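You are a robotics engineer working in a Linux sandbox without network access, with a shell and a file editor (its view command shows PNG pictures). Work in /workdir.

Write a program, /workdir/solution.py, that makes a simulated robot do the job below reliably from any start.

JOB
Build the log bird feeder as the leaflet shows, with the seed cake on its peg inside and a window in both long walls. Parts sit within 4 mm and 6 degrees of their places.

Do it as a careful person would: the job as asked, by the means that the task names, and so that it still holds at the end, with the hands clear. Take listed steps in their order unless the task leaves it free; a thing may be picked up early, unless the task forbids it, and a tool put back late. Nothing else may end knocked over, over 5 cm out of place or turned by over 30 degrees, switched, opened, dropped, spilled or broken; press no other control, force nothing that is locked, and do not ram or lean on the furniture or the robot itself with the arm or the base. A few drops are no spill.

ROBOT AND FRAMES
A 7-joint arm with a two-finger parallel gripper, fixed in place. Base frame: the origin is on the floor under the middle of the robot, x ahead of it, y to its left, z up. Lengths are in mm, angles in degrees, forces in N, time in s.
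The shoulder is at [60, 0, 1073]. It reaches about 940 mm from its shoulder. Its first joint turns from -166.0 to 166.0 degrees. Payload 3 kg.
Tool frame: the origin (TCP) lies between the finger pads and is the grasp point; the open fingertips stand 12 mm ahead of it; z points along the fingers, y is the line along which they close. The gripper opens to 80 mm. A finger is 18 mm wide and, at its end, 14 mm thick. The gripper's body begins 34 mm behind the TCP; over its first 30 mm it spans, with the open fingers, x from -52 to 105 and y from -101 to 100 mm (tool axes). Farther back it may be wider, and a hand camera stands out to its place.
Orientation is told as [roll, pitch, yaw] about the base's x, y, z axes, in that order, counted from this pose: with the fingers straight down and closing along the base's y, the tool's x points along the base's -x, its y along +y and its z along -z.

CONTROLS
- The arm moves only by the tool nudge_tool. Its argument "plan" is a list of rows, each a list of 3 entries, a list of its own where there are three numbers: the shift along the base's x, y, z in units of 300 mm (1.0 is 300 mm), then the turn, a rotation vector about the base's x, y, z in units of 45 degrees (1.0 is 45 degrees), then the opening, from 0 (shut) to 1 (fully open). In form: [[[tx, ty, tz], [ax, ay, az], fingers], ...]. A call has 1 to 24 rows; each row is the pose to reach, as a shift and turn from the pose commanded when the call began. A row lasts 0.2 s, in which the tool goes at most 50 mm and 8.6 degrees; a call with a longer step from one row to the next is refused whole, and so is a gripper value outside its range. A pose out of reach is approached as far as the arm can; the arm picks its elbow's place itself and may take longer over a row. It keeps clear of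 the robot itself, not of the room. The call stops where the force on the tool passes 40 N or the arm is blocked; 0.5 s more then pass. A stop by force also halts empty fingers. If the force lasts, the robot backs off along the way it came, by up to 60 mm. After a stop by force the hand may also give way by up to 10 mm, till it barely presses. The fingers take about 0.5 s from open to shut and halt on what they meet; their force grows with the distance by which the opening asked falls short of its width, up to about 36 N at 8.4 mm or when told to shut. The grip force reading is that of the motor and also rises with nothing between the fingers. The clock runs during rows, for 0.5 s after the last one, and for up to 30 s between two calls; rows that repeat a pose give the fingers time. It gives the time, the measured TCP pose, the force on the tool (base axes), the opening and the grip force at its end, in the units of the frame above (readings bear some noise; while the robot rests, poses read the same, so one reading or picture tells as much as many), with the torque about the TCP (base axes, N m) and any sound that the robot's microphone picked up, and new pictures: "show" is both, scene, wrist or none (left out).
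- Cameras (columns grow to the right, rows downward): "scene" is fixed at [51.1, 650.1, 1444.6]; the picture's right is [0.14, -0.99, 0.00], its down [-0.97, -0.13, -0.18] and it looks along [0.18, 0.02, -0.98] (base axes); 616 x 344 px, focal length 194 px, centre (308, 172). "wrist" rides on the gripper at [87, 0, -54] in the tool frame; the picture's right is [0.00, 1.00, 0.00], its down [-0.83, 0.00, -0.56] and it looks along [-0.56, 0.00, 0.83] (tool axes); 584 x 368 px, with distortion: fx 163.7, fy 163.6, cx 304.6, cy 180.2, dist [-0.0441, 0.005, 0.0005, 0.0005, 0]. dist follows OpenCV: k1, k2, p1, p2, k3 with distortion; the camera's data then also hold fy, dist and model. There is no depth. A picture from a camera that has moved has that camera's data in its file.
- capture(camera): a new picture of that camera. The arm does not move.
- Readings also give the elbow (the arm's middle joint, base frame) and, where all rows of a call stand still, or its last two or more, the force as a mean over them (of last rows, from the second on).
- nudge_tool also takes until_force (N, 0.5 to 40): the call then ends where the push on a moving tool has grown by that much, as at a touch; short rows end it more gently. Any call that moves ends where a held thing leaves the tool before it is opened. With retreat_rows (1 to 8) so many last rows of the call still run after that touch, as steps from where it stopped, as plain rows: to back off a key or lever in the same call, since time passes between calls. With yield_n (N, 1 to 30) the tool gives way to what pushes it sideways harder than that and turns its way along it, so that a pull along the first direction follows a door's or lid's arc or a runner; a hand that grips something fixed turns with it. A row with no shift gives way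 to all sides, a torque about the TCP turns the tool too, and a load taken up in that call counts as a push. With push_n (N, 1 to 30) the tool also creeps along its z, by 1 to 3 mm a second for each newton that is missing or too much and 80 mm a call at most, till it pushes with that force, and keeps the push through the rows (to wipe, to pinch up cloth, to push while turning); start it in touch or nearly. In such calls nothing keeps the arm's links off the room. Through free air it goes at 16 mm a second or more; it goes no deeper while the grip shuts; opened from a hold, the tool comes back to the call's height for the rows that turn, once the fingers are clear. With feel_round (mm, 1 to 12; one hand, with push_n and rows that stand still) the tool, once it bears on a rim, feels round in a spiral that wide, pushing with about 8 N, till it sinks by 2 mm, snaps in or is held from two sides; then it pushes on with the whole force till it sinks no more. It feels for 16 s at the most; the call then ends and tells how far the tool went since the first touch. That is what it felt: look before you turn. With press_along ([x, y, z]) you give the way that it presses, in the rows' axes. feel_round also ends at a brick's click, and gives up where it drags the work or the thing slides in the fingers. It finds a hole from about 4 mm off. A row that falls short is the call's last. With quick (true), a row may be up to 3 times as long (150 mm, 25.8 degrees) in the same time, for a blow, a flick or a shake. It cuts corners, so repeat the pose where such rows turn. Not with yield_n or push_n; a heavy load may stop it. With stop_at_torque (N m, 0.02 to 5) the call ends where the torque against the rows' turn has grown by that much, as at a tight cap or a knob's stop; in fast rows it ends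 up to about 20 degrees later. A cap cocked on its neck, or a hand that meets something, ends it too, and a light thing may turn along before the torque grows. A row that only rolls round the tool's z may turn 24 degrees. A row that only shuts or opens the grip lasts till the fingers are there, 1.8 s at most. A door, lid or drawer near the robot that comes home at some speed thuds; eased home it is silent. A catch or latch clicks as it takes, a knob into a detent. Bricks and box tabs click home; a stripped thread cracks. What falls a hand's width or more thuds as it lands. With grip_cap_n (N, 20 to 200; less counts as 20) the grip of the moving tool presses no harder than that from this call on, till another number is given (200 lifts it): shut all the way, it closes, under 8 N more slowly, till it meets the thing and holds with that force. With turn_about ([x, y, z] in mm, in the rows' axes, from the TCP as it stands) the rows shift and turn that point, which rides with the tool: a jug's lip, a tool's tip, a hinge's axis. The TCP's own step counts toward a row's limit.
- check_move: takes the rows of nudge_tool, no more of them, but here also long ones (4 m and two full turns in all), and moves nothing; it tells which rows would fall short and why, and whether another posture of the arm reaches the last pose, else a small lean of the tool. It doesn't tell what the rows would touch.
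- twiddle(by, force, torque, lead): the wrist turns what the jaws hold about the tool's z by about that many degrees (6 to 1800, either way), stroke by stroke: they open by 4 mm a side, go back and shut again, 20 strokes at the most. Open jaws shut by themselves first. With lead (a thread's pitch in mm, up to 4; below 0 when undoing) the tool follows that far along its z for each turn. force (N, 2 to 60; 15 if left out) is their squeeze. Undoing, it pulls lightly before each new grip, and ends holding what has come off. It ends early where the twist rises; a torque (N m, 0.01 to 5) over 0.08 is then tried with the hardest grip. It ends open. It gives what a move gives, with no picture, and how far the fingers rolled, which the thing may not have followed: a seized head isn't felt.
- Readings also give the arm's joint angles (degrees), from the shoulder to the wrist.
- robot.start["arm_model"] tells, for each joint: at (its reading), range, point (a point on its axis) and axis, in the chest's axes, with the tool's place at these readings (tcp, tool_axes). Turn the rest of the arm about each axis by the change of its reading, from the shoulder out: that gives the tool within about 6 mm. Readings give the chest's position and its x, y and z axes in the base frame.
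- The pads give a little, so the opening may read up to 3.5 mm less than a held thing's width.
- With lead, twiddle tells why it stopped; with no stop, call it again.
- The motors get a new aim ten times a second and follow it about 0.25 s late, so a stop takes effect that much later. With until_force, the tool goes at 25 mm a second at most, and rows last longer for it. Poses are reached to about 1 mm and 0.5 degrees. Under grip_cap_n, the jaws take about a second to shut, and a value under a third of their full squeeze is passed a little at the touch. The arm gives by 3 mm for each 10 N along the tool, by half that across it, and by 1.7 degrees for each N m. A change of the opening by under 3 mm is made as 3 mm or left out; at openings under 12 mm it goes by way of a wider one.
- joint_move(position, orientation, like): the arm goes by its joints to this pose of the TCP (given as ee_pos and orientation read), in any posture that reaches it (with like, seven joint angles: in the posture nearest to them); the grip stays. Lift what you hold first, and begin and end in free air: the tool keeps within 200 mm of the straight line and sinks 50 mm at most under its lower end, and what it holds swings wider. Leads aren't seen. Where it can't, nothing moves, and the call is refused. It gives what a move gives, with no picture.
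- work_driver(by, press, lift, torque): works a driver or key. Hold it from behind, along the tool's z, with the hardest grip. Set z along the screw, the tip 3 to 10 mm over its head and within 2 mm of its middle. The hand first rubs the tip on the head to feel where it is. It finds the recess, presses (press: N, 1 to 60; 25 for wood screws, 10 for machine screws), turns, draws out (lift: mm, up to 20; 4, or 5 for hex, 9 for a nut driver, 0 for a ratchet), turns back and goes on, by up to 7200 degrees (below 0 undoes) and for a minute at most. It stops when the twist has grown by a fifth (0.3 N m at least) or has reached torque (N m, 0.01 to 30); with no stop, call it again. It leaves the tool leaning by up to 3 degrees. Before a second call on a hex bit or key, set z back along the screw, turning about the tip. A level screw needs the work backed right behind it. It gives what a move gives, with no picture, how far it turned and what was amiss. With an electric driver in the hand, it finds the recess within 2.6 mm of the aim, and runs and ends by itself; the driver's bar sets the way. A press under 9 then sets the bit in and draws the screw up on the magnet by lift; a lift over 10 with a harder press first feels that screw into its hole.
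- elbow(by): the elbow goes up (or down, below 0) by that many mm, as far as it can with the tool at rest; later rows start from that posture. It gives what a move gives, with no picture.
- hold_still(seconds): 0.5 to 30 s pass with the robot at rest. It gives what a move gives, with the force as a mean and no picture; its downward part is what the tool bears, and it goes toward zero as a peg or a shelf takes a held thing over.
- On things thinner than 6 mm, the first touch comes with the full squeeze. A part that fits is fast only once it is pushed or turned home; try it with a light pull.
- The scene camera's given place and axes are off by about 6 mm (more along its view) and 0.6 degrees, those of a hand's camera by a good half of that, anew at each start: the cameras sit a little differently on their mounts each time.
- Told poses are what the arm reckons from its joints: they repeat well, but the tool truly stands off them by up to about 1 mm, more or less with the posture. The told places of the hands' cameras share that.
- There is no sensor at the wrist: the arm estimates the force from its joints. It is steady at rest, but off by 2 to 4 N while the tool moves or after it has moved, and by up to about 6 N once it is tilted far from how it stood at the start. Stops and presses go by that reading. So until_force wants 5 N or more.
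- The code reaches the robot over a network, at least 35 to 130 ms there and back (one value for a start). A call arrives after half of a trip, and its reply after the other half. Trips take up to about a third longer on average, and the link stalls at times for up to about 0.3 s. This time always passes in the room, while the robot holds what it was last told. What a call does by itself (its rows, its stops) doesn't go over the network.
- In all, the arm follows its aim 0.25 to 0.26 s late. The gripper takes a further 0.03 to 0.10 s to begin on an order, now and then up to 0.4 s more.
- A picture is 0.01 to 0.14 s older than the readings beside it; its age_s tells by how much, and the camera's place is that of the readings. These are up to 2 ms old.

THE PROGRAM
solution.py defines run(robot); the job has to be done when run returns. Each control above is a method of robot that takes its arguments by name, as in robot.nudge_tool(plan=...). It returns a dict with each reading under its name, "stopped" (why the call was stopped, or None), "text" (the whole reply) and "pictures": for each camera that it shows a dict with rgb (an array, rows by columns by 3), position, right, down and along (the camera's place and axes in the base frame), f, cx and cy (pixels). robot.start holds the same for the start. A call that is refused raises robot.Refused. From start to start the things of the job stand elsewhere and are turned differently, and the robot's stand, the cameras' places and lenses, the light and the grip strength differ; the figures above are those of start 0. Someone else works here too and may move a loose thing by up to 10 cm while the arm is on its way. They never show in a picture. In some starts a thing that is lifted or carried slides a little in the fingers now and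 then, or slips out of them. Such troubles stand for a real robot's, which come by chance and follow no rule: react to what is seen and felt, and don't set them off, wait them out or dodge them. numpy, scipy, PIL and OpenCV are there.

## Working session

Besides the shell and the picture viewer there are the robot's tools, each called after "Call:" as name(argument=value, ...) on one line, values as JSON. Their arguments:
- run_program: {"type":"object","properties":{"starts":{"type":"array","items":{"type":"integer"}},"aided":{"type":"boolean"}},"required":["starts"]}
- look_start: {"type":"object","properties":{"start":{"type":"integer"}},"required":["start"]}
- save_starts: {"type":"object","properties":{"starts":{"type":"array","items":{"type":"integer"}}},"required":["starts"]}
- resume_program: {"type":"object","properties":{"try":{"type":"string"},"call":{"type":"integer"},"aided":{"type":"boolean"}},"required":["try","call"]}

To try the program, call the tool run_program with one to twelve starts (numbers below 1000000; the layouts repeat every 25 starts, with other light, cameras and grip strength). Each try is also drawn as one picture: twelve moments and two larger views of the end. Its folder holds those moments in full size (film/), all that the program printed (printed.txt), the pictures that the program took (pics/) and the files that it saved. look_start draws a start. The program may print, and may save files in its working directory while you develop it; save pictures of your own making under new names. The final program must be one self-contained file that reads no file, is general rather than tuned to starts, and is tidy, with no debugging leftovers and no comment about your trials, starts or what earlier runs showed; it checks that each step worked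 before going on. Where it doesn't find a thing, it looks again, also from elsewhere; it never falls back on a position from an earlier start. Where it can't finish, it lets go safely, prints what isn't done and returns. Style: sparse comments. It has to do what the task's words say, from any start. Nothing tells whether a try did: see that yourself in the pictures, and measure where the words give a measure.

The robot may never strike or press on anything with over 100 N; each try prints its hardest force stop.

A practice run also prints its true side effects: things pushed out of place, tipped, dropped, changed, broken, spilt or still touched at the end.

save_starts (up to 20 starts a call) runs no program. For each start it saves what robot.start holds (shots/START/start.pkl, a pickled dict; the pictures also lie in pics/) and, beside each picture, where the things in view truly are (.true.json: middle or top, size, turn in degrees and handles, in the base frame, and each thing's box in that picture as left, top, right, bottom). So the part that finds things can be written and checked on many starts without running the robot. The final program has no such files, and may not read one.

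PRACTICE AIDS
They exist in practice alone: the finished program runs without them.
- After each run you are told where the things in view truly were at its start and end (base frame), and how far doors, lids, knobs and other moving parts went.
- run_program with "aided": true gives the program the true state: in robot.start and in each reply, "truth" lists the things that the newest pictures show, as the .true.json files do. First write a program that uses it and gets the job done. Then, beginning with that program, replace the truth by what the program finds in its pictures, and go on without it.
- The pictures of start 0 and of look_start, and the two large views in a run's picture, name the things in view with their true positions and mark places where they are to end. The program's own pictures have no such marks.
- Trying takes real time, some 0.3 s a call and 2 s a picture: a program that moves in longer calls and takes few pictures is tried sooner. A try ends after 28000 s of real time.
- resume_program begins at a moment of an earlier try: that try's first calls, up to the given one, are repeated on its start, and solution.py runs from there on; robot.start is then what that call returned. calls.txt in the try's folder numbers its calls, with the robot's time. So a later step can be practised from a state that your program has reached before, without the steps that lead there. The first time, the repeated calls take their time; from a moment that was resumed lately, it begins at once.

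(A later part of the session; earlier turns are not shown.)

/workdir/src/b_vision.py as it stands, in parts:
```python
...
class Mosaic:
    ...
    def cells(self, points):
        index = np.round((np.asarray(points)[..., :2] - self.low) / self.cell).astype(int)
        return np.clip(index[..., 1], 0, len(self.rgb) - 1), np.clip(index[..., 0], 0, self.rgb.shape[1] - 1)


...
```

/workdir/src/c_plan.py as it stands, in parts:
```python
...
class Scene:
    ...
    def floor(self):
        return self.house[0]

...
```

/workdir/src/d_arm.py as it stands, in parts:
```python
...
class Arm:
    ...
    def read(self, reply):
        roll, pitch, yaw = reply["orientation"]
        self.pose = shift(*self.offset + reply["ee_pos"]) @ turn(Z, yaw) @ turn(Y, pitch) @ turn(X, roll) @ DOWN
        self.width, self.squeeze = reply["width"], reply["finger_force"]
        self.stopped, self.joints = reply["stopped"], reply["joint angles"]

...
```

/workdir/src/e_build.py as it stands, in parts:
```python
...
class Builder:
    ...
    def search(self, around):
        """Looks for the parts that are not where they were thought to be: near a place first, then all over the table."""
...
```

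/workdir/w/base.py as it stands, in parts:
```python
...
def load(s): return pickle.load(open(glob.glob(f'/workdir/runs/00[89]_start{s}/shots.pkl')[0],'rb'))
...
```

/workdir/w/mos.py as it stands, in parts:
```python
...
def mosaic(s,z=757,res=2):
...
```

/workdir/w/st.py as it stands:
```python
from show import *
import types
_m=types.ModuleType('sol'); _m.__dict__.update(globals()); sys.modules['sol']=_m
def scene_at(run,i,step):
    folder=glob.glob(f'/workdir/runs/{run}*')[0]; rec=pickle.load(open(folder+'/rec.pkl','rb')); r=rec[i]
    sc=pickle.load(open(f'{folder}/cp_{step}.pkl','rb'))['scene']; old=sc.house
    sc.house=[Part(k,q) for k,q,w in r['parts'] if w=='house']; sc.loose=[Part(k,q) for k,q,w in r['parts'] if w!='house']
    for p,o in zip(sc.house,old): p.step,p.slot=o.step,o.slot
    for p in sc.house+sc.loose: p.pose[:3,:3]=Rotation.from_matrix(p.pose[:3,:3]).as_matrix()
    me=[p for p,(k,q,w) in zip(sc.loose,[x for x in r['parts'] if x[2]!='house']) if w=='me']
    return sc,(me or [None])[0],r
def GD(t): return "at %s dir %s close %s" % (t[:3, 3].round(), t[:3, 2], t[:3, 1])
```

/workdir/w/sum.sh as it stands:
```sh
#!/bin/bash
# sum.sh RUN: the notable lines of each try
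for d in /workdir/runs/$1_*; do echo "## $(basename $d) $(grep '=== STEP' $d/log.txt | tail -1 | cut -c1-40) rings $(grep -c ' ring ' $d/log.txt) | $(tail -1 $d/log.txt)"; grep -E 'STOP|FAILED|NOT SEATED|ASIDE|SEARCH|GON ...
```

Call:
run_program(starts=[501,504,514,523,500,502,503,505,506,507,508,509])

```text
start 501: the program ran to its end; ended at 722 s after 444 calls; force stops 0; side effects: none; picture: runs/050_start501/film.png
truly, at the start (base frame, mm): 
truly, at the end (base frame, mm): feeder floor middle [618.0, -90.0, 758.0], turned 10.0 degrees; short log middle [673.0, -65.0, 768.0], turned 100.0 degrees; window log middle [608.0, -31.0, 780.0], turned 10.0 degrees; short log middle [673.0, -66.0, 817.0], turned -80.0 degrees; window log middle [609.0, -32.0, 805.0], turned 10.0 degrees; gable middle [608.0, -32.0, 842.0], turned 10.0 degrees; roof half middle [676.0, -65.0, 854.0], turned 10.0 degrees; gable middle [623.0, -119.0, 842.0], turned 10.0 degrees; roof half middle [554.0, -86.0, 854.0], turned -170.0 degrees; ridge beam middle [615.0, -75.0, 866.0], turned -80.0 degrees; leaflet middle [906.0, -39.0, 873.0], turned -92.0 degrees
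The bird feeder is built.
real 1151 s, 120 pictures

start 504: the program ran to its end; ended at 645 s after 405 calls; force stops 0; side effects: none; picture: runs/050_start504/film.png
truly, at the start (base frame, mm): feeder floor middle [359.0, 496.0, 758.0], turned 100.0 degrees; seed cake middle [436.0, 322.0, 752.0], turned 129.0 degrees; short log middle [-99.0, 311.0, 752.0], turned -34.0 degrees; short log middle [-145.0, 571.0, 752.0], turned 47.0 degrees; window log middle [-2.0, 735.0, 752.0], turned -82.0 degrees; window log middle [-23.0, 501.0, 752.0], turned 97.0 degrees; short log middle [52.0, 351.0, 752.0], turned 83.0 degrees; short log middle [197.0, 337.0, 752.0], turned 104.0 degrees; window log middle [24.0, 543.0, 752.0], turned 90.0 degrees; window log middle [70.0, 549.0, 752.0], turned 96.0 degrees; short log middle [118.0, 339.0, 752.0], turned 101.0 degrees; short log middle [301.0, 297.0, 752.0], turned 139.0 degrees; gable middle [120.0, 526.0, 764.0], turned -85.0 degrees; roof half middle [545.0, 508.0, 750.0], turned 0.0 degrees; gable middle [202.0, 584.0, 764.0], turned 76.0 degrees; roof half middle [675.0, 584.0, 750.0], turned 176.0 degrees
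truly, at the end (base frame, mm): feeder floor middle [359.0, 496.0, 758.0], turned 100.0 degrees; gable middle [301.0, 485.0, 842.0], turned -80.0 degrees; roof half middle [332.0, 554.0, 854.0], turned 100.0 degrees; gable middle [387.0, 501.0, 842.0], turned 100.0 degrees; roof half middle [355.0, 432.0, 854.0], turned -80.0 degrees; ridge beam middle [344.0, 493.0, 866.0], turned -169.0 degrees; perch middle [431.0, 509.0, 773.0], turned 100.0 degrees
The bird feeder is built.
real 1013 s, 104 pictures

start 514: the program ran to its end; ended at 806 s after 489 calls; force stops 0; side effects: none; picture: runs/050_start514/film.png
truly, at the start (base frame, mm): feeder floor middle [675.0, 10.0, 758.0], turned -90.0 degrees; seed cake middle [816.0, -54.0, 752.0], turned -51.0 degrees; short log middle [555.0, 430.0, 752.0], turned 0.0 degrees; short log middle [536.0, 504.0, 752.0], turned 35.0 degrees; window log middle [780.0, 498.0, 752.0], turned 73.0 degrees; window log middle [781.0, 388.0, 752.0], turned 0.0 degrees; short log middle [522.0, 354.0, 752.0], turned -32.0 degrees; short log middle [559.0, 278.0, 752.0], turned -2.0 degrees; window log middle [714.0, 335.0, 752.0], turned -5.0 degrees; window log middle [745.0, 274.0, 752.0], turned 8.0 degrees; short log middle [539.0, 221.0, 752.0], turned 9.0 degrees; short log middle [514.0, 7.0, 752.0], turned -63.0 degrees; gable middle [783.0, 221.0, 764.0], turned 5.0 degrees; roof half middle [758.0, -192.0, 750.0], turned -94.0 degrees; gable middle [690.0, 147.0, 764.0], turned 11.0 degrees; roof half middle [614.0, -380.0, 750.0], turned -104.0 degrees
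truly, at the end (base frame, mm): feeder floor middle [676.0, 10.0, 758.0], turned -90.0 degrees; window log middle [646.0, 10.0, 780.0], turned 89.0 degrees; short log middle [690.0, 68.0, 793.0], turned 179.0 degrees; short log middle [689.0, -48.0, 793.0], turned -1.0 degrees; window log middle [646.0, 11.0, 805.0], turned -90.0 degrees; short log middle [691.0, 68.0, 768.0], turned 180.0 degrees; gable middle [734.0, 10.0, 842.0], turned 90.0 degrees; roof half middle [690.0, -52.0, 854.0], turned -90.0 degrees; gable middle [646.0, 10.0, 842.0], turned 90.0 degrees; roof half middle [690.0, 72.0, 854.0], turned 90.0 degrees; ridge beam middle [690.0, 10.0, 866.0], turned 180.0 degrees; perch middle [603.0, 10.0, 773.0], turned -90.0 degrees; leaflet middle [964.0, -43.0, 873.0], turned -90.0 degrees
The bird feeder is built.
real 1215 s, 128 pictures

start 523: the program ran to its end; ended at 681 s after 419 calls; force stops 0; side effects: none; picture: runs/050_start523/film.png
truly, at the start (base frame, mm): feeder floor middle [519.0, 113.0, 758.0], turned 89.0 degrees; seed cake middle [349.0, 208.0, 752.0], turned 79.0 degrees; short log middle [409.0, 545.0, 752.0], turned 88.0 degrees; short log middle [348.0, 571.0, 752.0], turned 79.0 degrees; window log middle [770.0, 506.0, 752.0], turned 28.0 degrees; window log middle [580.0, 513.0, 752.0], turned 22.0 degrees; short log middle [397.0, 416.0, 752.0], turned 0.0 degrees; short log middle [411.0, 359.0, 752.0], turned 0.0 degrees; window log middle [594.0, 415.0, 752.0], turned -2.0 degrees; window log middle [588.0, 374.0, 752.0], turned 0.0 degrees; short log middle [421.0, 323.0, 752.0], turned 1.0 degrees; short log middle [406.0, 268.0, 752.0], turned -1.0 degrees; gable middle [599.0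, 329.0, 764.0], turned 4.0 degrees; roof half middle [616.0, -87.0, 750.0], turned -91.0 degrees; gable middle [586.0, 252.0, 764.0], turned 9.0 degrees; roof half middle [619.0, -253.0, 750.0], turned 41.0 degrees
truly, at the end (base frame, mm): feeder floor middle [519.0, 113.0, 758.0], turned 89.0 degrees; window log middle [548.0, 113.0, 780.0], turned -91.0 degrees; window log middle [460.0, 114.0, 780.0], turned 89.0 degrees; short log middle [504.0, 172.0, 768.0], turned -1.0 degrees; gable middle [461.0, 115.0, 842.0], turned 89.0 degrees; roof half middle [504.0, 52.0, 854.0], turned -91.0 degrees; gable middle [549.0, 113.0, 842.0], turned -91.0 degrees; roof half middle [505.0, 176.0, 854.0], turned 89.0 degrees; ridge beam middle [506.0, 114.0, 866.0], turned 179.0 degrees; leaflet middle [821.0, 120.0, 873.0], turned -91.0 degrees
The bird feeder is built.
real 1081 s, 112 pictures

start 500: the program ran to its end; ended at 672 s after 387 calls; force stops 0; side effects: bf ridge on the floor; picture: runs/050_start500/film.png
truly, at the start (base frame, mm): feeder floor middle [406.0, 503.0, 758.0], turned -131.0 degrees; seed cake middle [406.0, 289.0, 752.0], turned -23.0 degrees; short log middle [-73.0, 679.0, 752.0], turned -159.0 degrees; short log middle [4.0, 605.0, 752.0], turned -137.0 degrees; window log middle [73.0, 826.0, 752.0], turned 77.0 degrees; window log middle [143.0, 739.0, 752.0], turned 43.0 degrees; short log middle [59.0, 553.0, 752.0], turned 76.0 degrees; short log middle [218.0, 349.0, 752.0], turned -69.0 degrees; window log middle [175.0, 691.0, 752.0], turned 50.0 degrees; window log middle [222.0, 680.0, 752.0], turned 45.0 degrees; short log middle [126.0, 504.0, 752.0], turned 52.0 degrees; short log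 middle [146.0, 456.0, 752.0], turned 47.0 degrees; gable middle [253.0, 642.0, 764.0], turned -135.0 degrees; roof half middle [552.0, 381.0, 750.0], turned -38.0 degrees; gable middle [297.0, 624.0, 764.0], turned 46.0 degrees; roof half middle [725.0, 305.0, 750.0], turned -110.0 degrees
truly, at the end (base frame, mm): feeder floor middle [406.0, 504.0, 758.0], turned -131.0 degrees; short log middle [454.0, 537.0, 817.0], turned 140.0 degrees; short log middle [378.0, 449.0, 817.0], turned -41.0 degrees; window log middle [383.0, 523.0, 780.0], turned 49.0 degrees; window log middle [450.0, 465.0, 780.0], turned -131.0 degrees; short log middle [454.0, 538.0, 793.0], turned 139.0 degrees; short log middle [379.0, 450.0, 768.0], turned -41.0 degrees; window log middle [450.0, 465.0, 805.0], turned 49.0 degrees; window log middle [383.0, 522.0, 805.0], turned 49.0 degrees; short log middle [379.0, 450.0, 793.0], turned 139.0 degrees; short log middle [455.0, 538.0, 768.0], turned 139.0 degrees; gable middle [449.0, 465.0, 842.0], turned -131.0 degrees; roof half middle [552.0, 381.0, 750.0], turned -38.0 degrees; gable middle [383.0, 521.0, 842.0], turned 49.0 degrees; roof half middle [725.0, 305.0, 750.0], turned -110.0 degrees; ridge beam middle [273.0, -41.0, 7.0], turned -77.0 degrees
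Stopped: no ridge was found. Not built in: 1 x ridge, 2 x roof half.
real 1128 s, 112 pictures

start 502: the program ran to its end; ended at 592 s after 373 calls; force stops 0; side effects: none; picture: runs/050_start502/film.png
truly, at the start (base frame, mm): 
truly, at the end (base frame, mm): feeder floor middle [377.0, 401.0, 758.0], turned -91.0 degrees; gable middle [348.0, 401.0, 842.0], turned 90.0 degrees; roof half middle [391.0, 339.0, 854.0], turned -91.0 degrees; gable middle [436.0, 400.0, 842.0], turned 90.0 degrees; roof half middle [393.0, 463.0, 854.0], turned 90.0 degrees; ridge beam middle [392.0, 401.0, 866.0], turned 179.0 degrees; perch middle [304.0, 402.0, 773.0], turned 90.0 degrees; leaflet middle [684.0, 586.0, 873.0], turned -43.0 degrees
The bird feeder is built.
real 959 s, 100 pictures

start 503: the program ran to its end; ended at 681 s after 432 calls; force stops 0; side effects: none; picture: runs/050_start503/film.png
truly, at the start (base frame, mm): feeder floor middle [530.0, 122.0, 758.0], turned 90.0 degrees; seed cake middle [664.0, -88.0, 752.0], turned -11.0 degrees; short log middle [215.0, 404.0, 752.0], turned 51.0 degrees; short log middle [215.0, 333.0, 752.0], turned 48.0 degrees; window log middle [381.0, 658.0, 752.0], turned 68.0 degrees; window log middle [413.0, 543.0, 752.0], turned 62.0 degrees; short log middle [129.0, 424.0, 752.0], turned 30.0 degrees; short log middle [282.0, 268.0, 752.0], turned 18.0 degrees; window log middle [404.0, 429.0, 752.0], turned 51.0 degrees; window log middle [434.0, 397.0, 752.0], turned 45.0 degrees; short log middle [345.0, 215.0, 752.0], turned 48.0 degrees; short log middle [378.0, 195.0, 752.0], turned 45.0 degrees; gable middle [471.0, 384.0, 764.0],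 turned 43.0 degrees; roof half middle [748.0, 32.0, 750.0], turned -34.0 degrees; gable middle [671.0, 277.0, 764.0], turned -42.0 degrees; roof half middle [945.0, -9.0, 750.0], turned -50.0 degrees
truly, at the end (base frame, mm): feeder floor middle [531.0, 123.0, 758.0], turned 90.0 degrees; window log middle [473.0, 124.0, 780.0], turned 89.0 degrees; gable middle [560.0, 123.0, 842.0], turned 90.0 degrees; roof half middle [515.0, 61.0, 854.0], turned -90.0 degrees; gable middle [472.0, 123.0, 842.0], turned -90.0 degrees; roof half middle [515.0, 185.0, 854.0], turned 90.0 degrees; ridge beam middle [516.0, 123.0, 866.0], turned 0.0 degrees; leaflet middle [737.0, 472.0, 873.0], turned -38.0 degrees
The bird feeder is built.
real 1075 s, 117 pictures

start 505: the program ran to its end; ended at 794 s after 504 calls; force stops 0; side effects: none; picture: runs/050_start505/film.png
truly, at the start (base frame, mm): 
truly, at the end (base frame, mm): gable middle [403.0, 464.0, 842.0], turned 62.0 degrees; roof half middle [393.0, 539.0, 854.0], turned 62.0 degrees; gable middle [325.0, 505.0, 842.0], turned 62.0 degrees; roof half middle [335.0, 430.0, 854.0], turned -118.0 degrees; ridge beam middle [363.0, 484.0, 866.0], turned -28.0 degrees; leaflet middle [543.0, 717.0, 873.0], turned -45.0 degrees
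The bird feeder is built.
real 1333 s, 130 pictures

start 506: the program ran to its end; ended at 604 s after 379 calls; force stops 0; side effects: none; picture: runs/050_start506/film.png
truly, at the start (base frame, mm): 
truly, at the end (base frame, mm): feeder floor middle [315.0, 326.0, 758.0], turned -132.0 degrees; gable middle [359.0, 286.0, 842.0], turned 48.0 degrees; roof half middle [368.0, 361.0, 854.0], turned 48.0 degrees; gable middle [294.0, 344.0, 842.0], turned 48.0 degrees; roof half middle [285.0, 269.0, 854.0], turned -132.0 degrees; ridge beam middle [327.0, 315.0, 866.0], turned -42.0 degrees; perch middle [261.0, 375.0, 773.0], turned -132.0 degrees
The bird feeder is built.
real 1014 s, 99 pictures

start 507: the program ran to its end; ended at 635 s after 395 calls; force stops 0; side effects: none; picture: runs/050_start507/film.png
truly, at the start (base frame, mm): 
truly, at the end (base frame, mm): feeder floor middle [384.0, 468.0, 758.0], turned -37.0 degrees; gable middle [420.0, 515.0, 842.0], turned 143.0 degrees; roof half middle [344.0, 516.0, 854.0], turned 143.0 degrees; gable middle [368.0, 445.0, 842.0], turned 143.0 degrees; roof half middle [443.0, 443.0, 854.0], turned -36.0 degrees; ridge beam middle [394.0, 480.0, 866.0], turned -127.0 degrees; perch middle [341.0, 410.0, 773.0], turned 143.0 degrees; leaflet middle [604.0, 664.0, 873.0], turned -47.0 degrees
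The bird feeder is built.
real 1020 s, 108 pictures

start 508: the program ran to its end; ended at 702 s after 449 calls; force stops 0; side effects: none; picture: runs/050_start508/film.png
truly, at the start (base frame, mm): feeder floor middle [429.0, 286.0, 758.0], turned -43.0 degrees; seed cake middle [577.0, 243.0, 752.0], turned -45.0 degrees; short log middle [134.0, 589.0, 752.0], turned 46.0 degrees; short log middle [165.0, 548.0, 752.0], turned 40.0 degrees; window log middle [302.0, 738.0, 752.0], turned 73.0 degrees; window log middle [204.0, 813.0, 752.0], turned 56.0 degrees; short log middle [203.0, 522.0, 752.0], turned 45.0 degrees; short log middle [225.0, 482.0, 752.0], turned 41.0 degrees; window log middle [332.0, 635.0, 752.0], turned 45.0 degrees; window log middle [368.0, 603.0, 752.0], turned 45.0 degrees; short log middle [94.0, 660.0, 752.0], turned 69.0 degrees; short log middle [305.0, 432.0, 752.0], turned -85.0 degrees; gable middle [387.0, 570.0, 764.0], turned 45.0 degrees; roof half middle [710.0, 303.0, 750.0], turned -49.0 degrees; gable middle [529.0, 539.0, 764.0], turned 95.0 degrees; roof half middle [767.0, 115.0, 750.0], turned -5.0 degrees
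truly, at the end (base frame, mm): feeder floor middle [429.0, 287.0, 758.0], turned -43.0 degrees; gable middle [409.0, 266.0, 842.0], turned 137.0 degrees; roof half middle [485.0, 256.0, 854.0], turned -43.0 degrees; gable middle [469.0, 330.0, 842.0], turned 137.0 degrees; roof half middle [394.0, 340.0, 854.0], turned 137.0 degrees; ridge beam middle [440.0, 298.0, 866.0], turned -133.0 degrees
The bird feeder is built.
real 1039 s, 120 pictures

start 509: the program ran to its end; ended at 764 s after 458 calls; force stops 0; side effects: none; picture: runs/050_start509/film.png
truly, at the start (base frame, mm): 
truly, at the end (base frame, mm): feeder floor middle [495.0, 475.0, 758.0], turned -136.0 degrees; gable middle [535.0, 431.0, 842.0], turned 44.0 degrees; roof half middle [459.0, 421.0, 854.0], turned -136.0 degrees; gable middle [474.0, 495.0, 842.0], turned 44.0 degrees; roof half middle [549.0, 506.0, 854.0], turned 44.0 degrees; ridge beam middle [504.0, 463.0, 866.0], turned -46.0 degrees; perch middle [444.0, 527.0, 773.0], turned -136.0 degrees; leaflet middle [712.0, 632.0, 873.0], turned -41.0 degrees
The bird feeder is built.
real 1127 s, 121 pictures
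```

```bash
cd /workdir; sed -n '/=== STEP 8/,$p' runs/050_start500/log.txt | cut -c1-240; cat runs/050_start500/printed.txt; cd w; H=12 ./sum.sh 050
```

```text
 328  560 1001 === STEP 8 ridge
 328  560 1007 pick ridge [390. 187. 760.] c0.0 at [ 0.  0. 20.] dir [ 0.  0. -1.] close [0. 1. 0.] open 36
 330  571 1014   there True ridge 0.77 [ 0.03 -0.28  0.   -0.    0.   -0.06]
 333  576 1018   grip 13.4 27.5
 335  579 1021 STOP stopped in row 4: the held thing left the tool; the commanded pose is now the measured one [390.9, 188.0, 923.8] [-0.1, 0.1, 0.6] 0.0
 335  579 1021   TRAVEL FAILED [607.91  54.15 924.67  84.58   0.3    0.  ] [379.58  29.53 923.65 109.67   0.4   -0.1 ] [37.1, -13.8, -8.0, 159.0, -3.9, 34.5, -106.6] []
 336  580 1021 SOUND thud, thud
 336  580 1021   SEARCH [('ridge', 1)] [390.55 186.85 924.44]
 338  584 1025    spotted 1 (260, 0.55, (0,)) []
 343  593 1032   straighten [-2.7, -36.8, 49.4, 173.6, 68.3, 26.0, -52.5] [30.2, -25.1, -0.2, 145.3, 0.1, 60.1, -6.3]
 344  596 1034   TRAVEL FAILED [325.91  29.48 931.79   0.   -22.     0.  ] [334.42  29.57 947.55   0.93 -19.4   -0.2 ] [-1.2, -39.7, 46.7, 173.7, 59.1, 27.5, -39.3] ["row 4 (row 4: the arm would meet the robot's body; short by 18.0 mm and 3
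 348  600 1038   straighten [-1.3, -39.7, 47.0, 173.7, 59.1, 27.4, -38.7] [30.2, -25.3, -0.4, 145.5, -0.4, 59.9, 0.1]
 350  603 1043    spotted 4 (260, 0.4, (0, 25, 60, 95)) []
 364  619 1070    spotted 7 (2000, 0.15, (0, 25)) []
 364  619 1070   SEARCHED [] missing [('ridge', 1)]
 364  619 1070   SEARCH [('ridge', 1)] [405.05 502.42 757.91]
 366  632 1078    spotted 1 (260, 0.55, (0,)) []
 372  642 1092    spotted 4 (260, 0.4, (0, 25, 60, 95)) []
 386  662 1123    spotted 7 (2000, 0.15, (0, 25)) []
 386  662 1123   SEARCHED [] missing [('ridge', 1)]
 387  672 1128 END pics 112
Stopped: no ridge was found. Not built in: 1 x ridge, 2 x roof half.
real 1128 s, 112 pictures
## 050_start500  328  560 1001 === STEP 8 ridge rings 12 |  387  672 1128 END pics 112
  55  109  283   SEARCH [('notch-up log', 1)] [405.2  501.81 757.89]
  63  134  415    spotted 4 (260, 0.4, (0, 25, 60, 95)) [('gable', array([252., 641., 765.]), 0.65, array([-0., -0.,  1.]), False)]
  63  134  415   SEARCHED [('gable', array([252., 641., 765.]), 0.65, array([-0., -0.,  1.]), False)] missing []
 335  579 1021 STOP stopped in row 4: the held thing left the tool [390.9, 188.0, 923.8] [-0.1, 0.1, 0.6] 0.0
 335  579 1021   TRAVEL FAILED [607.91  54.15 924.67  84.58   0.3    0.  ] [379.58  29.53 923.65 109.67   0.4   -0.1 ] [37.1, -13.8, -8.0, 159.0, -3.9, 34.5, -106.6] []
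 336  580 1021 SOUND thud, thud
 336  580 1021   SEARCH [('ridge', 1)] [390.55 186.85 924.44]
 344  596 1034   TRAVEL FAILED [325.91  29.48 931.79   0.   -22.     0.  ] [334.42  29.57 947.55   0.93 -19.4   -0.2 ] [-1.2, -39.7, 46.7, 173.7, 59.1, 27.5, -39.3] ["row 4 (row 4: the arm w
 364  619 1070   SEARCHED [] missing [('ridge', 1)]
 364  619 1070   SEARCH [('ridge', 1)] [405.05 502.42 757.91]
 386  662 1123   SEARCHED [] missing [('ridge', 1)]
## 050_start501  437  711 1140 === STEP 10 end rings 11 |  444  722 1151 END pics 120
 282  457  794   SET ASIDE
 371  600  998 STOP stopped in row 12: the held thing left the tool [663.6, -322.5, 942.7] [0.2, 0.9, -0.9] 0.0
 371  600  998   TRAVEL FAILED [504.47 -16.1  919.14 -68.51  -8.76  24.3 ] [684.47 -27.99 942.89  -5.21  -0.2   -0.1 ] [-11.0, 32.7, -20.4, 93.7, 13.0, 55.8, -2.4] []
 372  601  999   SEARCH [('roof half', 1)] [ 686.5  -315.38  927.42]
 374  602 1002    spotted 1 (260, 0.55, (0,)) [('roof half', array([ 695., -338.,  750.]), 0.76, array([-0.,  0.,  1.]), False)]
 374  602 1002   SEARCHED [('roof half', array([ 695., -338.,  750.]), 0.76, array([-0.,  0.,  1.]), False)] missing []
 393  632 1042     CHECK again roof half 0.70 [ 1.05  2.45  3.29  0.51  0.08 -0.31] 5.0
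 393  632 1042   NOT SEATED 0.70 [ 1.74  1.7   2.94  0.51  0.19 -0.56]
 404  648 1061   house False [0.1, 0.12] [ 0.  0.  0. -0. -0.  0.]
 404  648 1061   SET ASIDE
 416  667 1092   HOUSE MOVED [-2.66  0.69  1.29  0.    0.   -0.65]
 416  667 1092   CHECK
## 050_start502  366  580  947 === STEP 10 end rings 5 |  373  592  959 END pics 100
## 050_start503  424  668 1061 === STEP 10 end rings 10 |  432  681 1075 END pics 117
  70  148  363   TRAVEL FAILED [471.45  15.27 830.15 134.7    0.1    0.1 ] [532.91   5.1  829.65  79.9    0.6   -0.1 ] [-10.9, 22.2, 14.9, 130.5, -12.9, 28.7, -70.7] []
  86  167  391   there False short log 0.76 [ 0.  0.  0. -0. -0.  0.]
  86  167  391   BACK OFF [  0.7   -0.31 -55.5   -0.1   -0.1    0.1 ] 40.0
  87  168  392   SEARCH [('short log', 1)] [281.63 269.06 751.85]
  89  170  396    spotted 1 (260, 0.55, (0,)) [('short log', array([342., 291., 752.]), 0.68, array([-0.,  0.,  1.]), False)]
  89  170  396   SEARCHED [('short log', array([342., 291., 752.]), 0.68, array([-0.,  0.,  1.]), False)] missing []
  89  170  396   PICK FAILED 80.1
 207  350  645   SET ASIDE
 238  392  700   SET ASIDE
 347  546  900   SLID gable 0.34 [-0.26 -0.3  -1.06 -0.19  1.24  0.12]
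 396  628 1009   SET ASIDE
## 050_start504  397  630  999 === STEP 10 end rings 6 |  405  645 1013 END pics 104
 171  282  519 STOP stopped in row 3: the held thing left the tool [52.1, 351.6, 789.9] [0.8, 0.7, -0.3] 0.0
 172  283  521   SEARCH [('short log', 1)] [ 52.98 350.47 781.7 ]
 174  284  524    spotted 1 (260, 0.55, (0,)) [('short log', array([ 54., 350., 752.]), 0.75, array([-0.,  0.,  1.]), False)]
 174  284  524   SEARCHED [('short log', array([ 54., 350., 752.]), 0.75, array([-0.,  0.,  1.]), False)] missing []
 174  284  524   PICK FAILED 79.8
 309  485  804 STOP stopped in row 3: the held thing left the tool [211.0, 619.0, 797.6] [2.3, 1.0, 0.0] 0.0
 310  486  805   SEARCH [('notch-up log', 1)] [203.21 582.67 794.17]
 312  487  810    spotted 1 (260, 0.55, (0,)) [('gable', array([204., 583., 765.]), 0.74, array([-0.,  0.,  1.]), False)]
 312  487  810   SEARCHED [('gable', array([204., 583., 765.]), 0.74, array([-0.,  0.,  1.]), False)] missing []
 312  487  810   PICK FAILED 80.0
 319  499  822 STOP stopped in row 5: the held thing left the tool [212.5, 619.0, 934.5] [2.4, 0.1, 0.6] 0.0
 319  499  822   TRAVEL FAILED [625.93  58.93 890.46  41.21  19.8    0.2 ] [636.8   76.03 934.13  -0.63  19.8    0.2 ] [63.3, 36.8, 16.5, 84.5, -8.8, 80.0, 6.1] []
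## 050_start505  496  782 1323 === STEP 10 end rings 40 |  504  794 1333 END pics 130
 243  387  716   SET ASIDE
 331  508  858   SET ASIDE
 356  545  920   INSERT FAILED 1.9
 368  565  962   INSERT FAILED 1.1
 374  572  975     CHECK again gable 0.67 [  0.01  -3.24   2.68 -19.39  -0.37   0.01] 13.9
 374  572  975   NOT SEATED 0.67 [  1.28  -4.01   2.7  -19.39  -0.41   0.26]
 421  649 1125   INSERT FAILED 0.7
## 050_start506  372  591 1002 === STEP 10 end rings 12 |  379  604 1014 END pics 99
 305  484  852   SLID gable 0.50 [  0.72   0.67 -29.33   0.62  -0.27   0.41]
## 050_start507  388  626 1009 === STEP 10 end rings 3 |  395  635 1020 END pics 108
  75  159  405   there False short log 0.63 [-0.  0.  0. -0.  0. -0.]
  75  159  405   BACK OFF [  0.33   0.72 -54.01   0.2    0.     0.13] 39.9
  76  160  406   SEARCH [('short log', 1)] [173.88 424.93 752.2 ]
  78  162  410    spotted 1 (260, 0.55, (0,)) [('short log', array([128., 386., 752.]), 0.75, array([-0.,  0.,  1.]), False)]
  78  162  410   SEARCHED [('short log', array([128., 386., 752.]), 0.75, array([-0.,  0.,  1.]), False)] missing []
  78  162  410   PICK FAILED 79.8
 338  540  897   house False [0.0] [-0.  0.  0.  0. -0.  0.]
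 338  540  897   SET ASIDE
 350  556  927   HOUSE MOVED [ 0.05 -0.1   0.02 -0.    0.    0.05]
 350  556  927   CHECK
## 050_start508  441  687 1026 === STEP 10 end rings 8 |  449  702 1039 END pics 120
 140  248  476 STOP stopped in row 3: the held thing left the tool [183.7, 783.4, 792.4] [0.9, 0.3, -1.8] 0.0
 141  249  477   SEARCH [('notch-up log', 1)] [204.63 813.55 782.96]
 143  251  481    spotted 1 (260, 0.55, (0,)) [('notch-up log', array([205., 813., 753.]), 0.61, array([-0.,  0.,  1.]), False)]
 143  251  481   SEARCHED [('notch-up log', array([205., 813., 753.]), 0.61, array([-0.,  0.,  1.]), False)] missing []
 143  251  481   PICK FAILED 80.0
 227  374  632   BACK OFF [-0.26 -0.3  -3.61 -0.11 -0.09  0.57] 36.9
 228  375  633   SEARCH [] [368.   604.39 753.06]
 230  377  636   there False notch-down log 0.75 [ 0.  0.  0. -0. -0.  0.]
 230  377  636   GONE [('notch-down log', array([368.  , 604.39, 753.06]))]
 230  377  637    spotted 1 (260, 0.55, (0,)) [('notch-down log', array([378., 599., 753.]), 0.76, array([-0.,  0.,  1.]), False)]
 230  377  637   SEARCHED [('notch-down log', array([378., 599., 753.]), 0.76, array([-0.,  0.,  1.]), False)] missing []
 230  377  637   PICK FAILED 79.7
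## 050_start509  451  754 1114 === STEP 10 end rings 5 |  458  764 1127 END pics 121
 131  239  458 STOP stopped in row 1: the held thing left the tool [191.0, 744.4, 806.7] [1.0, 1.0, 0.5] 0.0
 131  239  458   TRAVEL FAILED [609.54  50.43 832.7   -6.41   0.1   -0.3 ] [754.43  80.08 806.65 -33.68   0.1   -0.3 ] [76.7, 57.4, 5.0, 69.0, -5.5, 54.1, 36.3] []
 132  240  458   SEARCH [('notch-up log', 1)] [214.93 769.16 799.01]
 134  242  462    spotted 1 (260, 0.55, (0,)) [('notch-up log', array([215., 770., 752.]), 0.68, array([0., 0., 1.]), False)]
 134  242  462   SEARCHED [('notch-up log', array([215., 770., 752.]), 0.68, array([0., 0., 1.]), False)] missing []
 252  409  691 STOP stopped in row 4: the held thing left the tool [167.8, 816.1, 880.5] [0.8, -0.2, 1.8] 0.0
 252  409  691   TRAVEL FAILED [701.02  47.48 874.57  85.78  19.7   -0.1 ] [822.03  82.52 880.54 108.68  19.9   -7.9 ] [79.1, 59.6, 10.6, 58.3, -32.6, 52.7, -91.4] []
 253  411  693   SEARCH [('short log', 1)] [184.39 821.15 867.74]
 255  416  698    spotted 1 (260, 0.55, (0,)) [('short log', array([146., 812., 749.]), 0.69, array([ 0.,  1., -0.]), False)]
 255  416  698   SEARCHED [('short log', array([146., 812., 749.]), 0.69, array([ 0.,  1., -0.]), False)] missing []
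 261  428  708   SET ASIDE
 275  445  729   SET ASIDE
## 050_start514  481  792 1203 === STEP 10 end rings 13 |  489  806 1215 END pics 128
  64  137  364   TRAVEL FAILED [628.78   0.85 830.85 -31.06  -0.     0.1 ] [727.97  -3.01 831.65  -2.59  -0.1    0.3 ] [-2.7, 48.8, -0.5, 80.7, 0.9, 50.4, 2.0] []
  66  138  366   SEARCH [('cake', 1)] [787.03 -38.27 826.07]
  68  140  368    spotted 1 (260, 0.55, (0,)) [('cake', array([813., -36., 752.]), 0.81, array([0., 0., 1.]), False)]
  68  140  368   SEARCHED [('cake', array([813., -36., 752.]), 0.81, array([0., 0., 1.]), False)] missing []
 227  376  679 STOP stopped in row 5: the held thing left the tool [739.5, 304.4, 862.6] [-0.5, 1.1, 1.0] 0.0
 227  376  679 SOUND thud
 227  376  679   TRAVEL FAILED [587.07   3.6  856.85  86.01   0.    -0.3 ] [743.02  24.11 862.3  -20.81  -0.1   -0.2 ] [28.7, 49.2, -6.2, 75.2, 5.4, 55.8, 18.3] []
 228  377  679   SEARCH [('notch-up log', 1)] [710.74 302.02 854.98]
 236  389  708    spotted 4 (260, 0.4, (0, 25, 60, 95)) [('notch-down log', array([713., 334., 753.]), 0.55, array([ 0., -0.,  1.]), False)]
 236  389  708   SEARCHED [('notch-down log', array([713., 334., 753.]), 0.55, array([ 0., -0.,  1.]), False)] missing []
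 245  415  728 STOP stopped in row 6: the held thing left the tool [735.1, 279.9, 863.7] [0.6, 1.5, -0.5] 0.0
 245  415  728   TRAVEL FAILED [586.99   3.49 857.65  85.82   0.     0.2 ] [729.16  22.48 863.3  -12.08  -0.1    0.1 ] [29.4, 46.4, -9.1, 80.5, 8.3, 53.6, 7.7] []
## 050_start523  412  672 1071 === STEP 10 end rings 11 |  419  681 1081 END pics 112
  59  114  292   SEARCH [('notch-up log', 1)] [517.36 113.63 757.17]
  61  124  313    spotted 1 (260, 0.55, (0,)) [('notch-down log', array([586., 374., 752.]), 0.75, array([0., 0., 1.]), False)]
  61  124  313   SEARCHED [('notch-down log', array([586., 374., 752.]), 0.75, array([0., 0., 1.]), False)] missing []
 151  275  539   there False short log 0.68 [ 0.  0.  0.  0.  0. -0.]
 151  275  539   BACK OFF [ -0.46   0.27 -55.13   0.1    0.3   -0.22] 40.6
 152  276  540   SEARCH [('short log', 1)] [407.35 545.3  751.92]
 154  278  544    spotted 1 (260, 0.55, (0,)) [('short log', array([438., 469., 752.]), 0.64, array([ 0., -0.,  1.]), False)]
 154  278  544   SEARCHED [('short log', array([438., 469., 752.]), 0.64, array([ 0., -0.,  1.]), False)] missing []
 154  278  544   PICK FAILED 80.1
 228  385  688   SET ASIDE
 230  387  692 STOP stopped in row 7: the held thing left the tool [380.2, 415.1, 793.2] [0.0, -0.5, 0.7] 0.0
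 230  387  692   TRAVEL FAILED [524.31  52.45 793.64 -52.4    0.14   0.07] [524.29  52.51 793.35 -52.31   0.4   -0.1 ] [38.0, 26.5, 12.8, 131.0, -13.3, 24.0, 61.4] []
```

View /workdir/runs/050_start500/film.png

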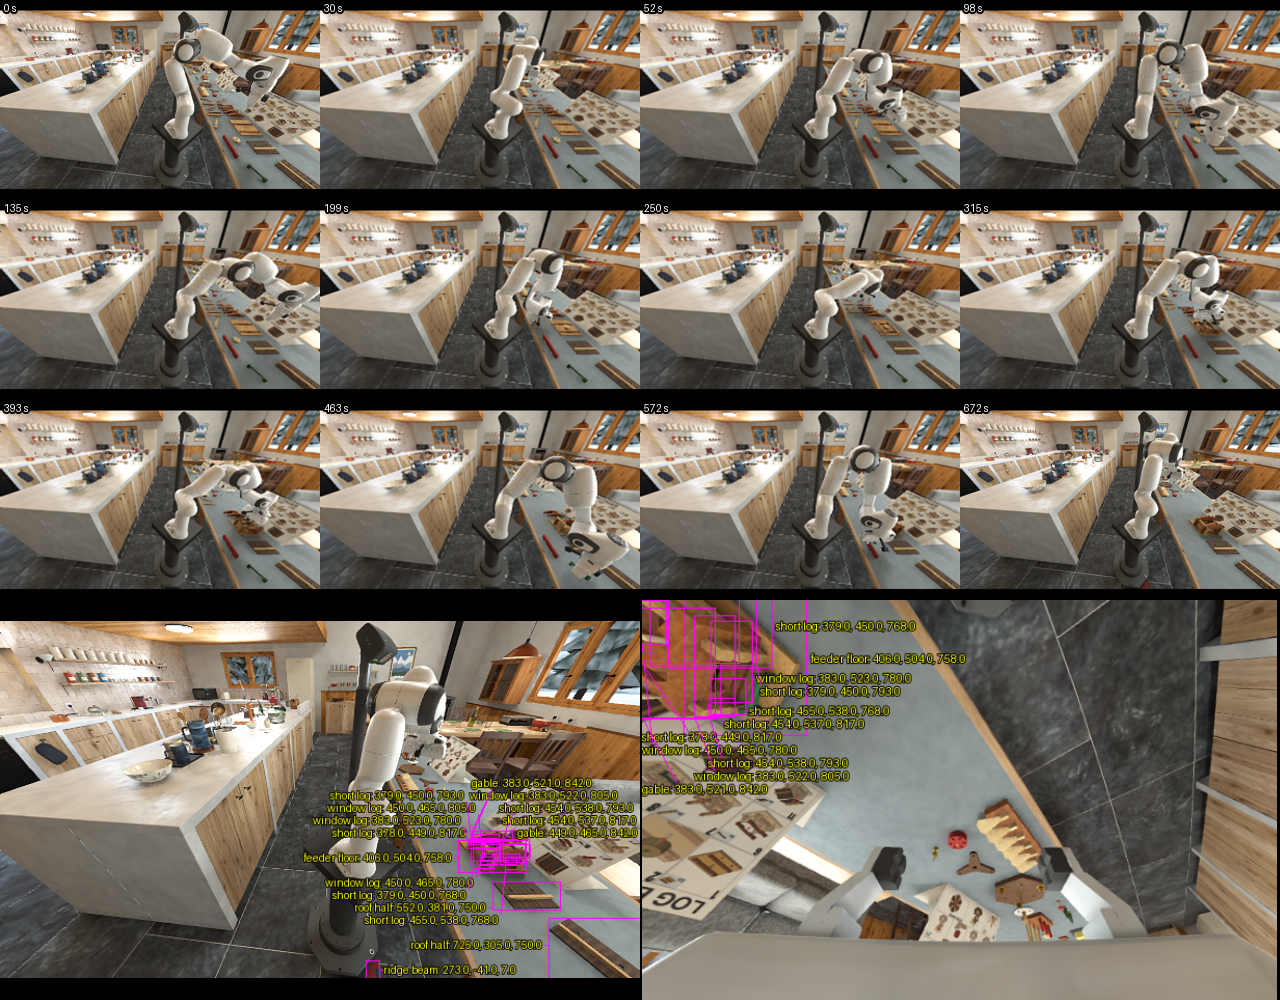

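```bash
cd /workdir/w; cat > t34.py <<'E'
import re,glob,numpy as np
rows=[]
for f in sorted(glob.glob('/workdir/runs/0[345][0-9]_start*/log.txt')):
    L=open(f).read().split('\n'); run=f.split('/')[-2]
    for i,l in enumerate(L):
        m=re.search(r"SEARCH \[\('([a-z -]+)', 1\)\] \[\s*([-\d.]+)\s+([-\d.]+)\s+([-\d.]+)\s*\]",l)
        if not m or not any('left the tool' in x or 'TRAVEL FAILED' in x for x in L[max(i-3,0):i]): continue
        p=np.array([float(m.group(k)) for k in (2,3,4)])
        e=next((x for x in L[i:] if 'SEARCHED' in x),'')
        g=re.search(r"\('([a-z -]+)', array\(\[\s*([-\d.]+),\s*([-\d.]+),\s*([-\d.]+)\]\), ([\d.]+), array\(\[\s*([-\d.]+)\s*,\s*([-\d.]+)\s*,\s*([-\d.]+)\s*\]\), (\w+)",e)
        if g: rows.append((p[2]-752,np.hypot(float(g.group(2))-p[0],float(g.group(3))-p[1]),abs(float(g.group(8)))>0.9,g.group(9)=='True',g.group(1),run))
        else: rows.append((p[2]-752,999,False,False,m.group(1),run))
rows.sort()
for lo,hi in((0,45),(45,75),(75,105),(105,135),(135,300)):
    r=[x for x in rows if lo<=x[0]<hi]
    if r: print(lo,hi,len(r),'scatter',np.percentile([x[1] for x in r],(50,80,95)).round(),'upright %.2f propped %.2f lost %d'%(np.mean([x[2] for x in r]),np.mean([x[3] for x in r]),sum(x[1]==999 for x in r)))
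print([(round(x[0]),x[4],x[5]) for x in rows if x[1]>120])
E
OMP_NUM_THREADS=1 python3 t34.py; sed -n 1,40p t29.py; sed -n 1,30p t30.py
```

```text
0 45 29 scatter [ 3.  6. 24.] upright 0.83 propped 0.03 lost 0
45 75 8 scatter [ 61. 189. 275.] upright 0.75 propped 0.00 lost 0
75 105 11 scatter [47. 70. 80.] upright 0.36 propped 0.00 lost 0
105 135 9 scatter [43. 58. 65.] upright 0.78 propped 0.11 lost 0
135 300 12 scatter [ 31.  69. 492.] upright 0.58 propped 0.00 lost 1
[(49, 'cake', '031_start152'), (74, 'cake', '049_start468'), (172, 'ridge', '050_start500')]
import sys
from base import *
if len(sys.argv)>1: exec(''.join(open(f).read() for f in sorted(glob.glob(sys.argv[1]+'/[a-c]_*.py'))))
for kind in BUILD:
    costs, poses, rolls, widths, openings, detours = grips(kind)
    out=[]
    for rest in rests(kind):
        if not np.allclose(rest.pose,rest.release): continue
        P=rest.pose@poses; itself=Relief([apply(rest.pose, SHAPES[kind].skin)], 0, np.zeros(3), 250)
        ks=np.nonzero((P[:,2,2]<-UPRIGHT)&(detours<=rest.regrasps))[0]
        ok=[k for k in ks[:400] if itself.room(P[None,k],hand_points(openings[k]),0)[0]>0.3]
        out.append('%d:%d/%d(%s)'%(rest.regrasps,len(ok),len(ks),'%.1f'%costs[ok[0]] if ok else '-'))
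    print(kind,len(costs),' '.join(out))
"""regrasp chains: every kind in every rest, dropped at random places of recorded scenes"""
from st import *
import collections
rng=np.random.default_rng(int(sys.argv[1])); N=int(sys.argv[2])
folders=sorted(glob.glob('/workdir/runs/04[345]_*')); R=collections.Counter()
cases=[(k,kind,rest) for k,(kind,_,_) in enumerate(STEPS) for rest in rests(kind) if np.allclose(rest.pose,rest.release) and abs(rest.pose[2,0])<0.5]
w=np.array([1/sum(c[0]==d[0] for d in cases)*(2 if c[1] in PIVOTS else 1) for c in cases]); w/=w.sum()
for n in range(N):
    step,kind,rest=cases[rng.choice(len(cases),p=w)]; f=folders[rng.integers(len(folders))]
    if not os.path.exists(f'{f}/cp_{step}.pkl'): continue
    sc=pickle.load(open(f'{f}/cp_{step}.pkl','rb'))['scene']
    me=[p for p in sc.loose if p.kind==kind]
    if not me: continue
    me=me[0]; start=me.middle
    for _ in range(300):
        at=start+(sc.floor.middle-start)*rng.uniform(0,1)+rng.normal(0,50,3)
        me.pose=shift(*at[:2],sc.table)@turn(Z,rng.uniform(0,360))@rest.pose
        if sc.ground.holds(me.skin[::20]) and sc.relief(sc.others(me),me.middle).room(np.eye(4)[None],me.skin*(1,1,0)+(sc.table+1)*Z,2)[0]>0: break
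    chain=[]; t0=time.time(); slots=sc.open_slots(step); res='loop'
    for k in range(9):
        g=sc.grasp(me,sc.others(me),slots)
        if g.tool is None: g=sc.next_grasp(me,slots)
        if g.tool is None: g=sc.push(me)
        if g.tool is None: res='no grasp'; break
        if g.slide is not None:
            me.pose=pushed(me,(me.pose@g.tool)[:3,3],g.slide)@me.pose; chain.append('push'); continue
        held=turn(X,g.roll)@inv(g.tool); p=g.part
        if k>5: print("   ",g.cost,GD(g.tool),g.width,g.opening,p.middle,polar(p.pose@g.tool),[(c,GD(t),d,strain((p.pose@t)[None]),sc.relief(sc.others(p),p.middle).crowding((p.pose@t)[None],o),Relief([p.skin],sc.table,p.middle,200).room((p.pose@t)[None],hand_points(o),0)) for c,t,r_,w_,o,d in zip(*grips(kind)) if d<2 and (p.pose@t)[2,2]<-0.55][:3])
        if p is me and sc.seat_for(me,held,slots): res='ok'; break
        spot=sc.free_spot(p,held,round(g.width+4),step)
```

```bash
cd /workdir/w; cat st.py base.py | head -40; cat > t35.py <<'E'
from st import *
seen={}
for f in sorted(glob.glob('/workdir/runs/04[3459]_*/cp_0.pkl')+glob.glob('/workdir/runs/050_*/cp_0.pkl')):
    seen[int(f.split('start')[1].split('/')[0])%25]=f
tiles=[]
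for k,f in sorted(seen.items()):
    sc=pickle.load(open(f,'rb'))['scene']; g=sc.ground
    depth=cv2.distanceTransform(np.uint8(np.pad(g.mat,1)),cv2.DIST_L2,5)[1:-1,1:-1]*6
    d=sorted((round(float(depth[g.mosaic.cells(p.middle)])),p.kind[:7]) for p in sc.loose)
    print(k,'floor',round(float(depth[g.mosaic.cells(sc.floor.middle)])),'max',round(depth.max()),[x for x in d if x[0]<115])
    im=np.uint8(np.clip(g.mosaic.rgb,0,255)).copy(); c,_=cv2.findContours(np.uint8(g.mat),cv2.RETR_EXTERNAL,cv2.CHAIN_APPROX_NONE); cv2.drawContours(im,c,-1,(255,0,0),1)
    tiles.append(im[::-1])
tiles+=[tiles[0]*0]*(-len(tiles)%5)
cv2.imwrite('a.png',np.vstack([np.hstack(tiles[i:i+5]) for i in range(0,len(tiles),5)])[...,::-1])
E
OMP_NUM_THREADS=1 python3 t35.py
```

```text
from show import *
import types
_m=types.ModuleType('sol'); _m.__dict__.update(globals()); sys.modules['sol']=_m
def scene_at(run,i,step):
    folder=glob.glob(f'/workdir/runs/{run}*')[0]; rec=pickle.load(open(folder+'/rec.pkl','rb')); r=rec[i]
    sc=pickle.load(open(f'{folder}/cp_{step}.pkl','rb'))['scene']; old=sc.house
    sc.house=[Part(k,q) for k,q,w in r['parts'] if w=='house']; sc.loose=[Part(k,q) for k,q,w in r['parts'] if w!='house']
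    for p,o in zip(sc.house,old): p.step,p.slot=o.step,o.slot
    for p in sc.house+sc.loose: p.pose[:3,:3]=Rotation.from_matrix(p.pose[:3,:3]).as_matrix()
    me=[p for p,(k,q,w) in zip(sc.loose,[x for x in r['parts'] if x[2]!='house']) if w=='me']
    return sc,(me or [None])[0],r
def GD(t): return "at %s dir %s close %s" % (t[:3, 3].round(), t[:3, 2], t[:3, 1])
import json,time,glob,pickle,os
exec(''.join(open(f).read() for f in sorted(glob.glob('/workdir/src/[a-y]_*.py'))))
np.set_printoptions(precision=2,suppress=True,linewidth=200)
def tool(r): return shift(*r['ee_pos'])@turn(Z,r['orientation'][2])@turn(Y,r['orientation'][1])@turn(X,r['orientation'][0])@turn(Y,180)
def truth(s):
    th={}
    for c in ['scene','wrist']:
        f=f'/workdir/shots/{s}/pics/000_{c}.true.json'
        if os.path.exists(f):
            for t in json.load(open(f))['things']: th[(t['name'],tuple(t['centre']))]=t
    out=[]
    for t in th.values():
        k={'feeder floor':'floor','seed cake':'cake'}.get(t['name'],t['name']);P=shift(*t['centre'][:2],740)@turn(Z,t['yaw'])
        if k=='floor':P=P@shift(0,15,0)
        if k=='roof half':P=P@turn(Z,-90)
        if k=='window log':k='notch-down log' if t['tilt']>90 else 'notch-up log'
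        out.append(Part(k,P))
    return out
def load(s): return pickle.load(open(glob.glob(f'/workdir/runs/00[89]_start{s}/shots.pkl')[0],'rb'))
def sheet(ims,nc,fn):
    ims=list(ims)
    while len(ims)%nc: ims.append(np.zeros_like(ims[0]))
    cv2.imwrite(fn,np.vstack([np.hstack(ims[i:i+nc]) for i in range(0,len(ims),nc)])[:,:,::-1])
def overlay(v,parts,k=2,crop=(0,300,100,510),col=(0,255,255)):
    a,b,c,d=crop;im=cv2.resize((v.image[a:b,c:d]//64).astype(np.uint8),None,fx=k,fy=k,interpolation=cv2.INTER_CUBIC)
    for p in parts:
        for u in v.project(apply(p.pose,p.shape.points[visible_edges(p,v,parts)])):
            cv2.circle(im,(int(round((u[0]-c+.5)*k-.5)),int(round((u[1]-a+.5)*k-.5))),1 if k>2 else 0,col,-1)
0 floor 274 max 311 [(34, 'short l'), (42, 'ridge'), (55, 'short l'), (59, 'short l'), (64, 'short l'), (67, 'short l'), (76, 'short l'), (80, 'perch'), (92, 'roof ha')]
1 floor 252 max 312 [(48, 'ridge'), (48, 'short l'), (72, 'short l'), (78, 'short l'), (90, 'short l'), (102, 'roof ha')]
2 floor 181 max 299 [(6, 'ridge'), (25, 'short l'), (47, 'perch'), (72, 'notch-u'), (72, 'short l'), (80, 'cake'), (80, 'short l'), (89, 'roof ha'), (89, 'short l')]
3 floor 143 max 328 [(34, 'ridge'), (47, 'roof ha'), (67, 'short l'), (72, 'short l'), (72, 'short l'), (80, 'short l'), (84, 'short l'), (89, 'cake'), (101, 'perch')]
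4 floor 228 max 330 [(30, 'short l'), (42, 'perch'), (42, 'short l'), (54, 'cake'), (72, 'ridge'), (72, 'short l'), (72, 'short l'), (84, 'short l')]
5 floor 232 max 311 [(13, 'short l'), (17, 'ridge'), (59, 'short l'), (76, 'short l'), (84, 'short l'), (89, 'short l'), (109, 'perch')]
6 floor 84 max 307 [(0, 'short l'), (25, 'ridge'), (76, 'short l'), (92, 'roof ha'), (109, 'perch')]
7 floor 232 max 299 [(47, 'perch'), (55, 'short l'), (67, 'short l'), (72, 'short l'), (80, 'roof ha'), (84, 'cake'), (106, 'notch-u'), (109, 'ridge'), (114, 'short l')]
8 floor 89 max 282 [(13, 'ridge'), (80, 'roof ha'), (80, 'short l'), (84, 'short l'), (92, 'short l'), (92, 'short l'), (101, 'short l'), (114, 'short l')]
9 floor 269 max 274 [(0, 'cake'), (43, 'roof ha'), (50, 'ridge'), (59, 'short l'), (59, 'short l'), (80, 'short l'), (92, 'short l'), (97, 'short l'), (114, 'perch')]
10 floor 265 max 328 [(6, 'short l'), (13, 'ridge'), (47, 'gable'), (59, 'perch'), (64, 'short l'), (76, 'roof ha'), (92, 'short l'), (109, 'short l')]
11 floor 240 max 294 [(8, 'short l'), (47, 'ridge'), (59, 'gable'), (64, 'short l'), (76, 'short l'), (80, 'perch'), (89, 'short l'), (97, 'roof ha'), (101, 'short l')]
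12 floor 232 max 328 [(30, 'perch'), (50, 'short l'), (59, 'short l'), (80, 'short l'), (97, 'short l'), (101, 'ridge'), (101, 'short l'), (114, 'cake')]
13 floor 290 max 302 [(13, 'short l'), (42, 'perch'), (55, 'ridge'), (59, 'short l'), (80, 'short l'), (84, 'short l'), (92, 'short l'), (92, 'short l'), (101, 'roof ha')]
14 floor 210 max 270 [(12, 'ridge'), (30, 'short l'), (48, 'short l'), (54, 'short l'), (66, 'roof ha'), (72, 'short l'), (87, 'short l'), (90, 'short l'), (95, 'notch-u')]
15 floor 277 max 328 [(8, 'ridge'), (55, 'short l'), (64, 'short l'), (67, 'short l'), (72, 'roof ha'), (72, 'short l'), (84, 'short l'), (89, 'perch'), (97, 'cake'), (109, 'short l')]
16 floor 143 max 311 [(17, 'short l'), (42, 'ridge'), (59, 'perch'), (67, 'short l'), (76, 'short l'), (80, 'short l'), (84, 'short l'), (89, 'roof ha')]
17 floor 260 max 290 [(22, 'perch'), (30, 'cake'), (34, 'ridge'), (72, 'short l'), (72, 'short l'), (76, 'short l'), (89, 'short l'), (97, 'short l'), (109, 'roof ha'), (109, 'short l')]
18 floor 302 max 319 [(22, 'ridge'), (25, 'cake'), (64, 'perch'), (67, 'short l'), (80, 'short l'), (84, 'roof ha'), (97, 'short l'), (101, 'short l'), (114, 'short l')]
19 floor 218 max 254 [(0, 'perch'), (0, 'ridge'), (0, 'short l'), (64, 'short l'), (65, 'roof ha'), (89, 'short l'), (92, 'short l'), (104, 'cake'), (106, 'short l')]
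20 floor 193 max 294 [(0, 'short l'), (25, 'ridge'), (25, 'short l'), (72, 'roof ha'), (89, 'short l'), (89, 'short l'), (92, 'perch'), (92, 'short l'), (109, 'short l')]
21 floor 193 max 254 [(30, 'cake'), (38, 'short l'), (50, 'ridge'), (72, 'roof ha'), (72, 'short l'), (76, 'short l'), (106, 'short l'), (106, 'short l')]
22 floor 202 max 328 [(26, 'roof ha'), (30, 'ridge'), (38, 'short l'), (72, 'perch'), (80, 'short l'), (84, 'short l'), (97, 'short l')]
23 floor 210 max 330 [(6, 'short l'), (12, 'ridge'), (36, 'cake'), (70, 'short l'), (84, 'short l'), (96, 'notch-u'), (96, 'roof ha'), (96, 'short l'), (102, 'short l'), (108, 'short l')]
24 floor 206 max 299 [(22, 'perch'), (42, 'short l'), (42, 'short l'), (59, 'ridge'), (64, 'short l'), (80, 'short l'), (84, 'roof ha'), (92, 'short l'), (110, 'notch-u')]
```

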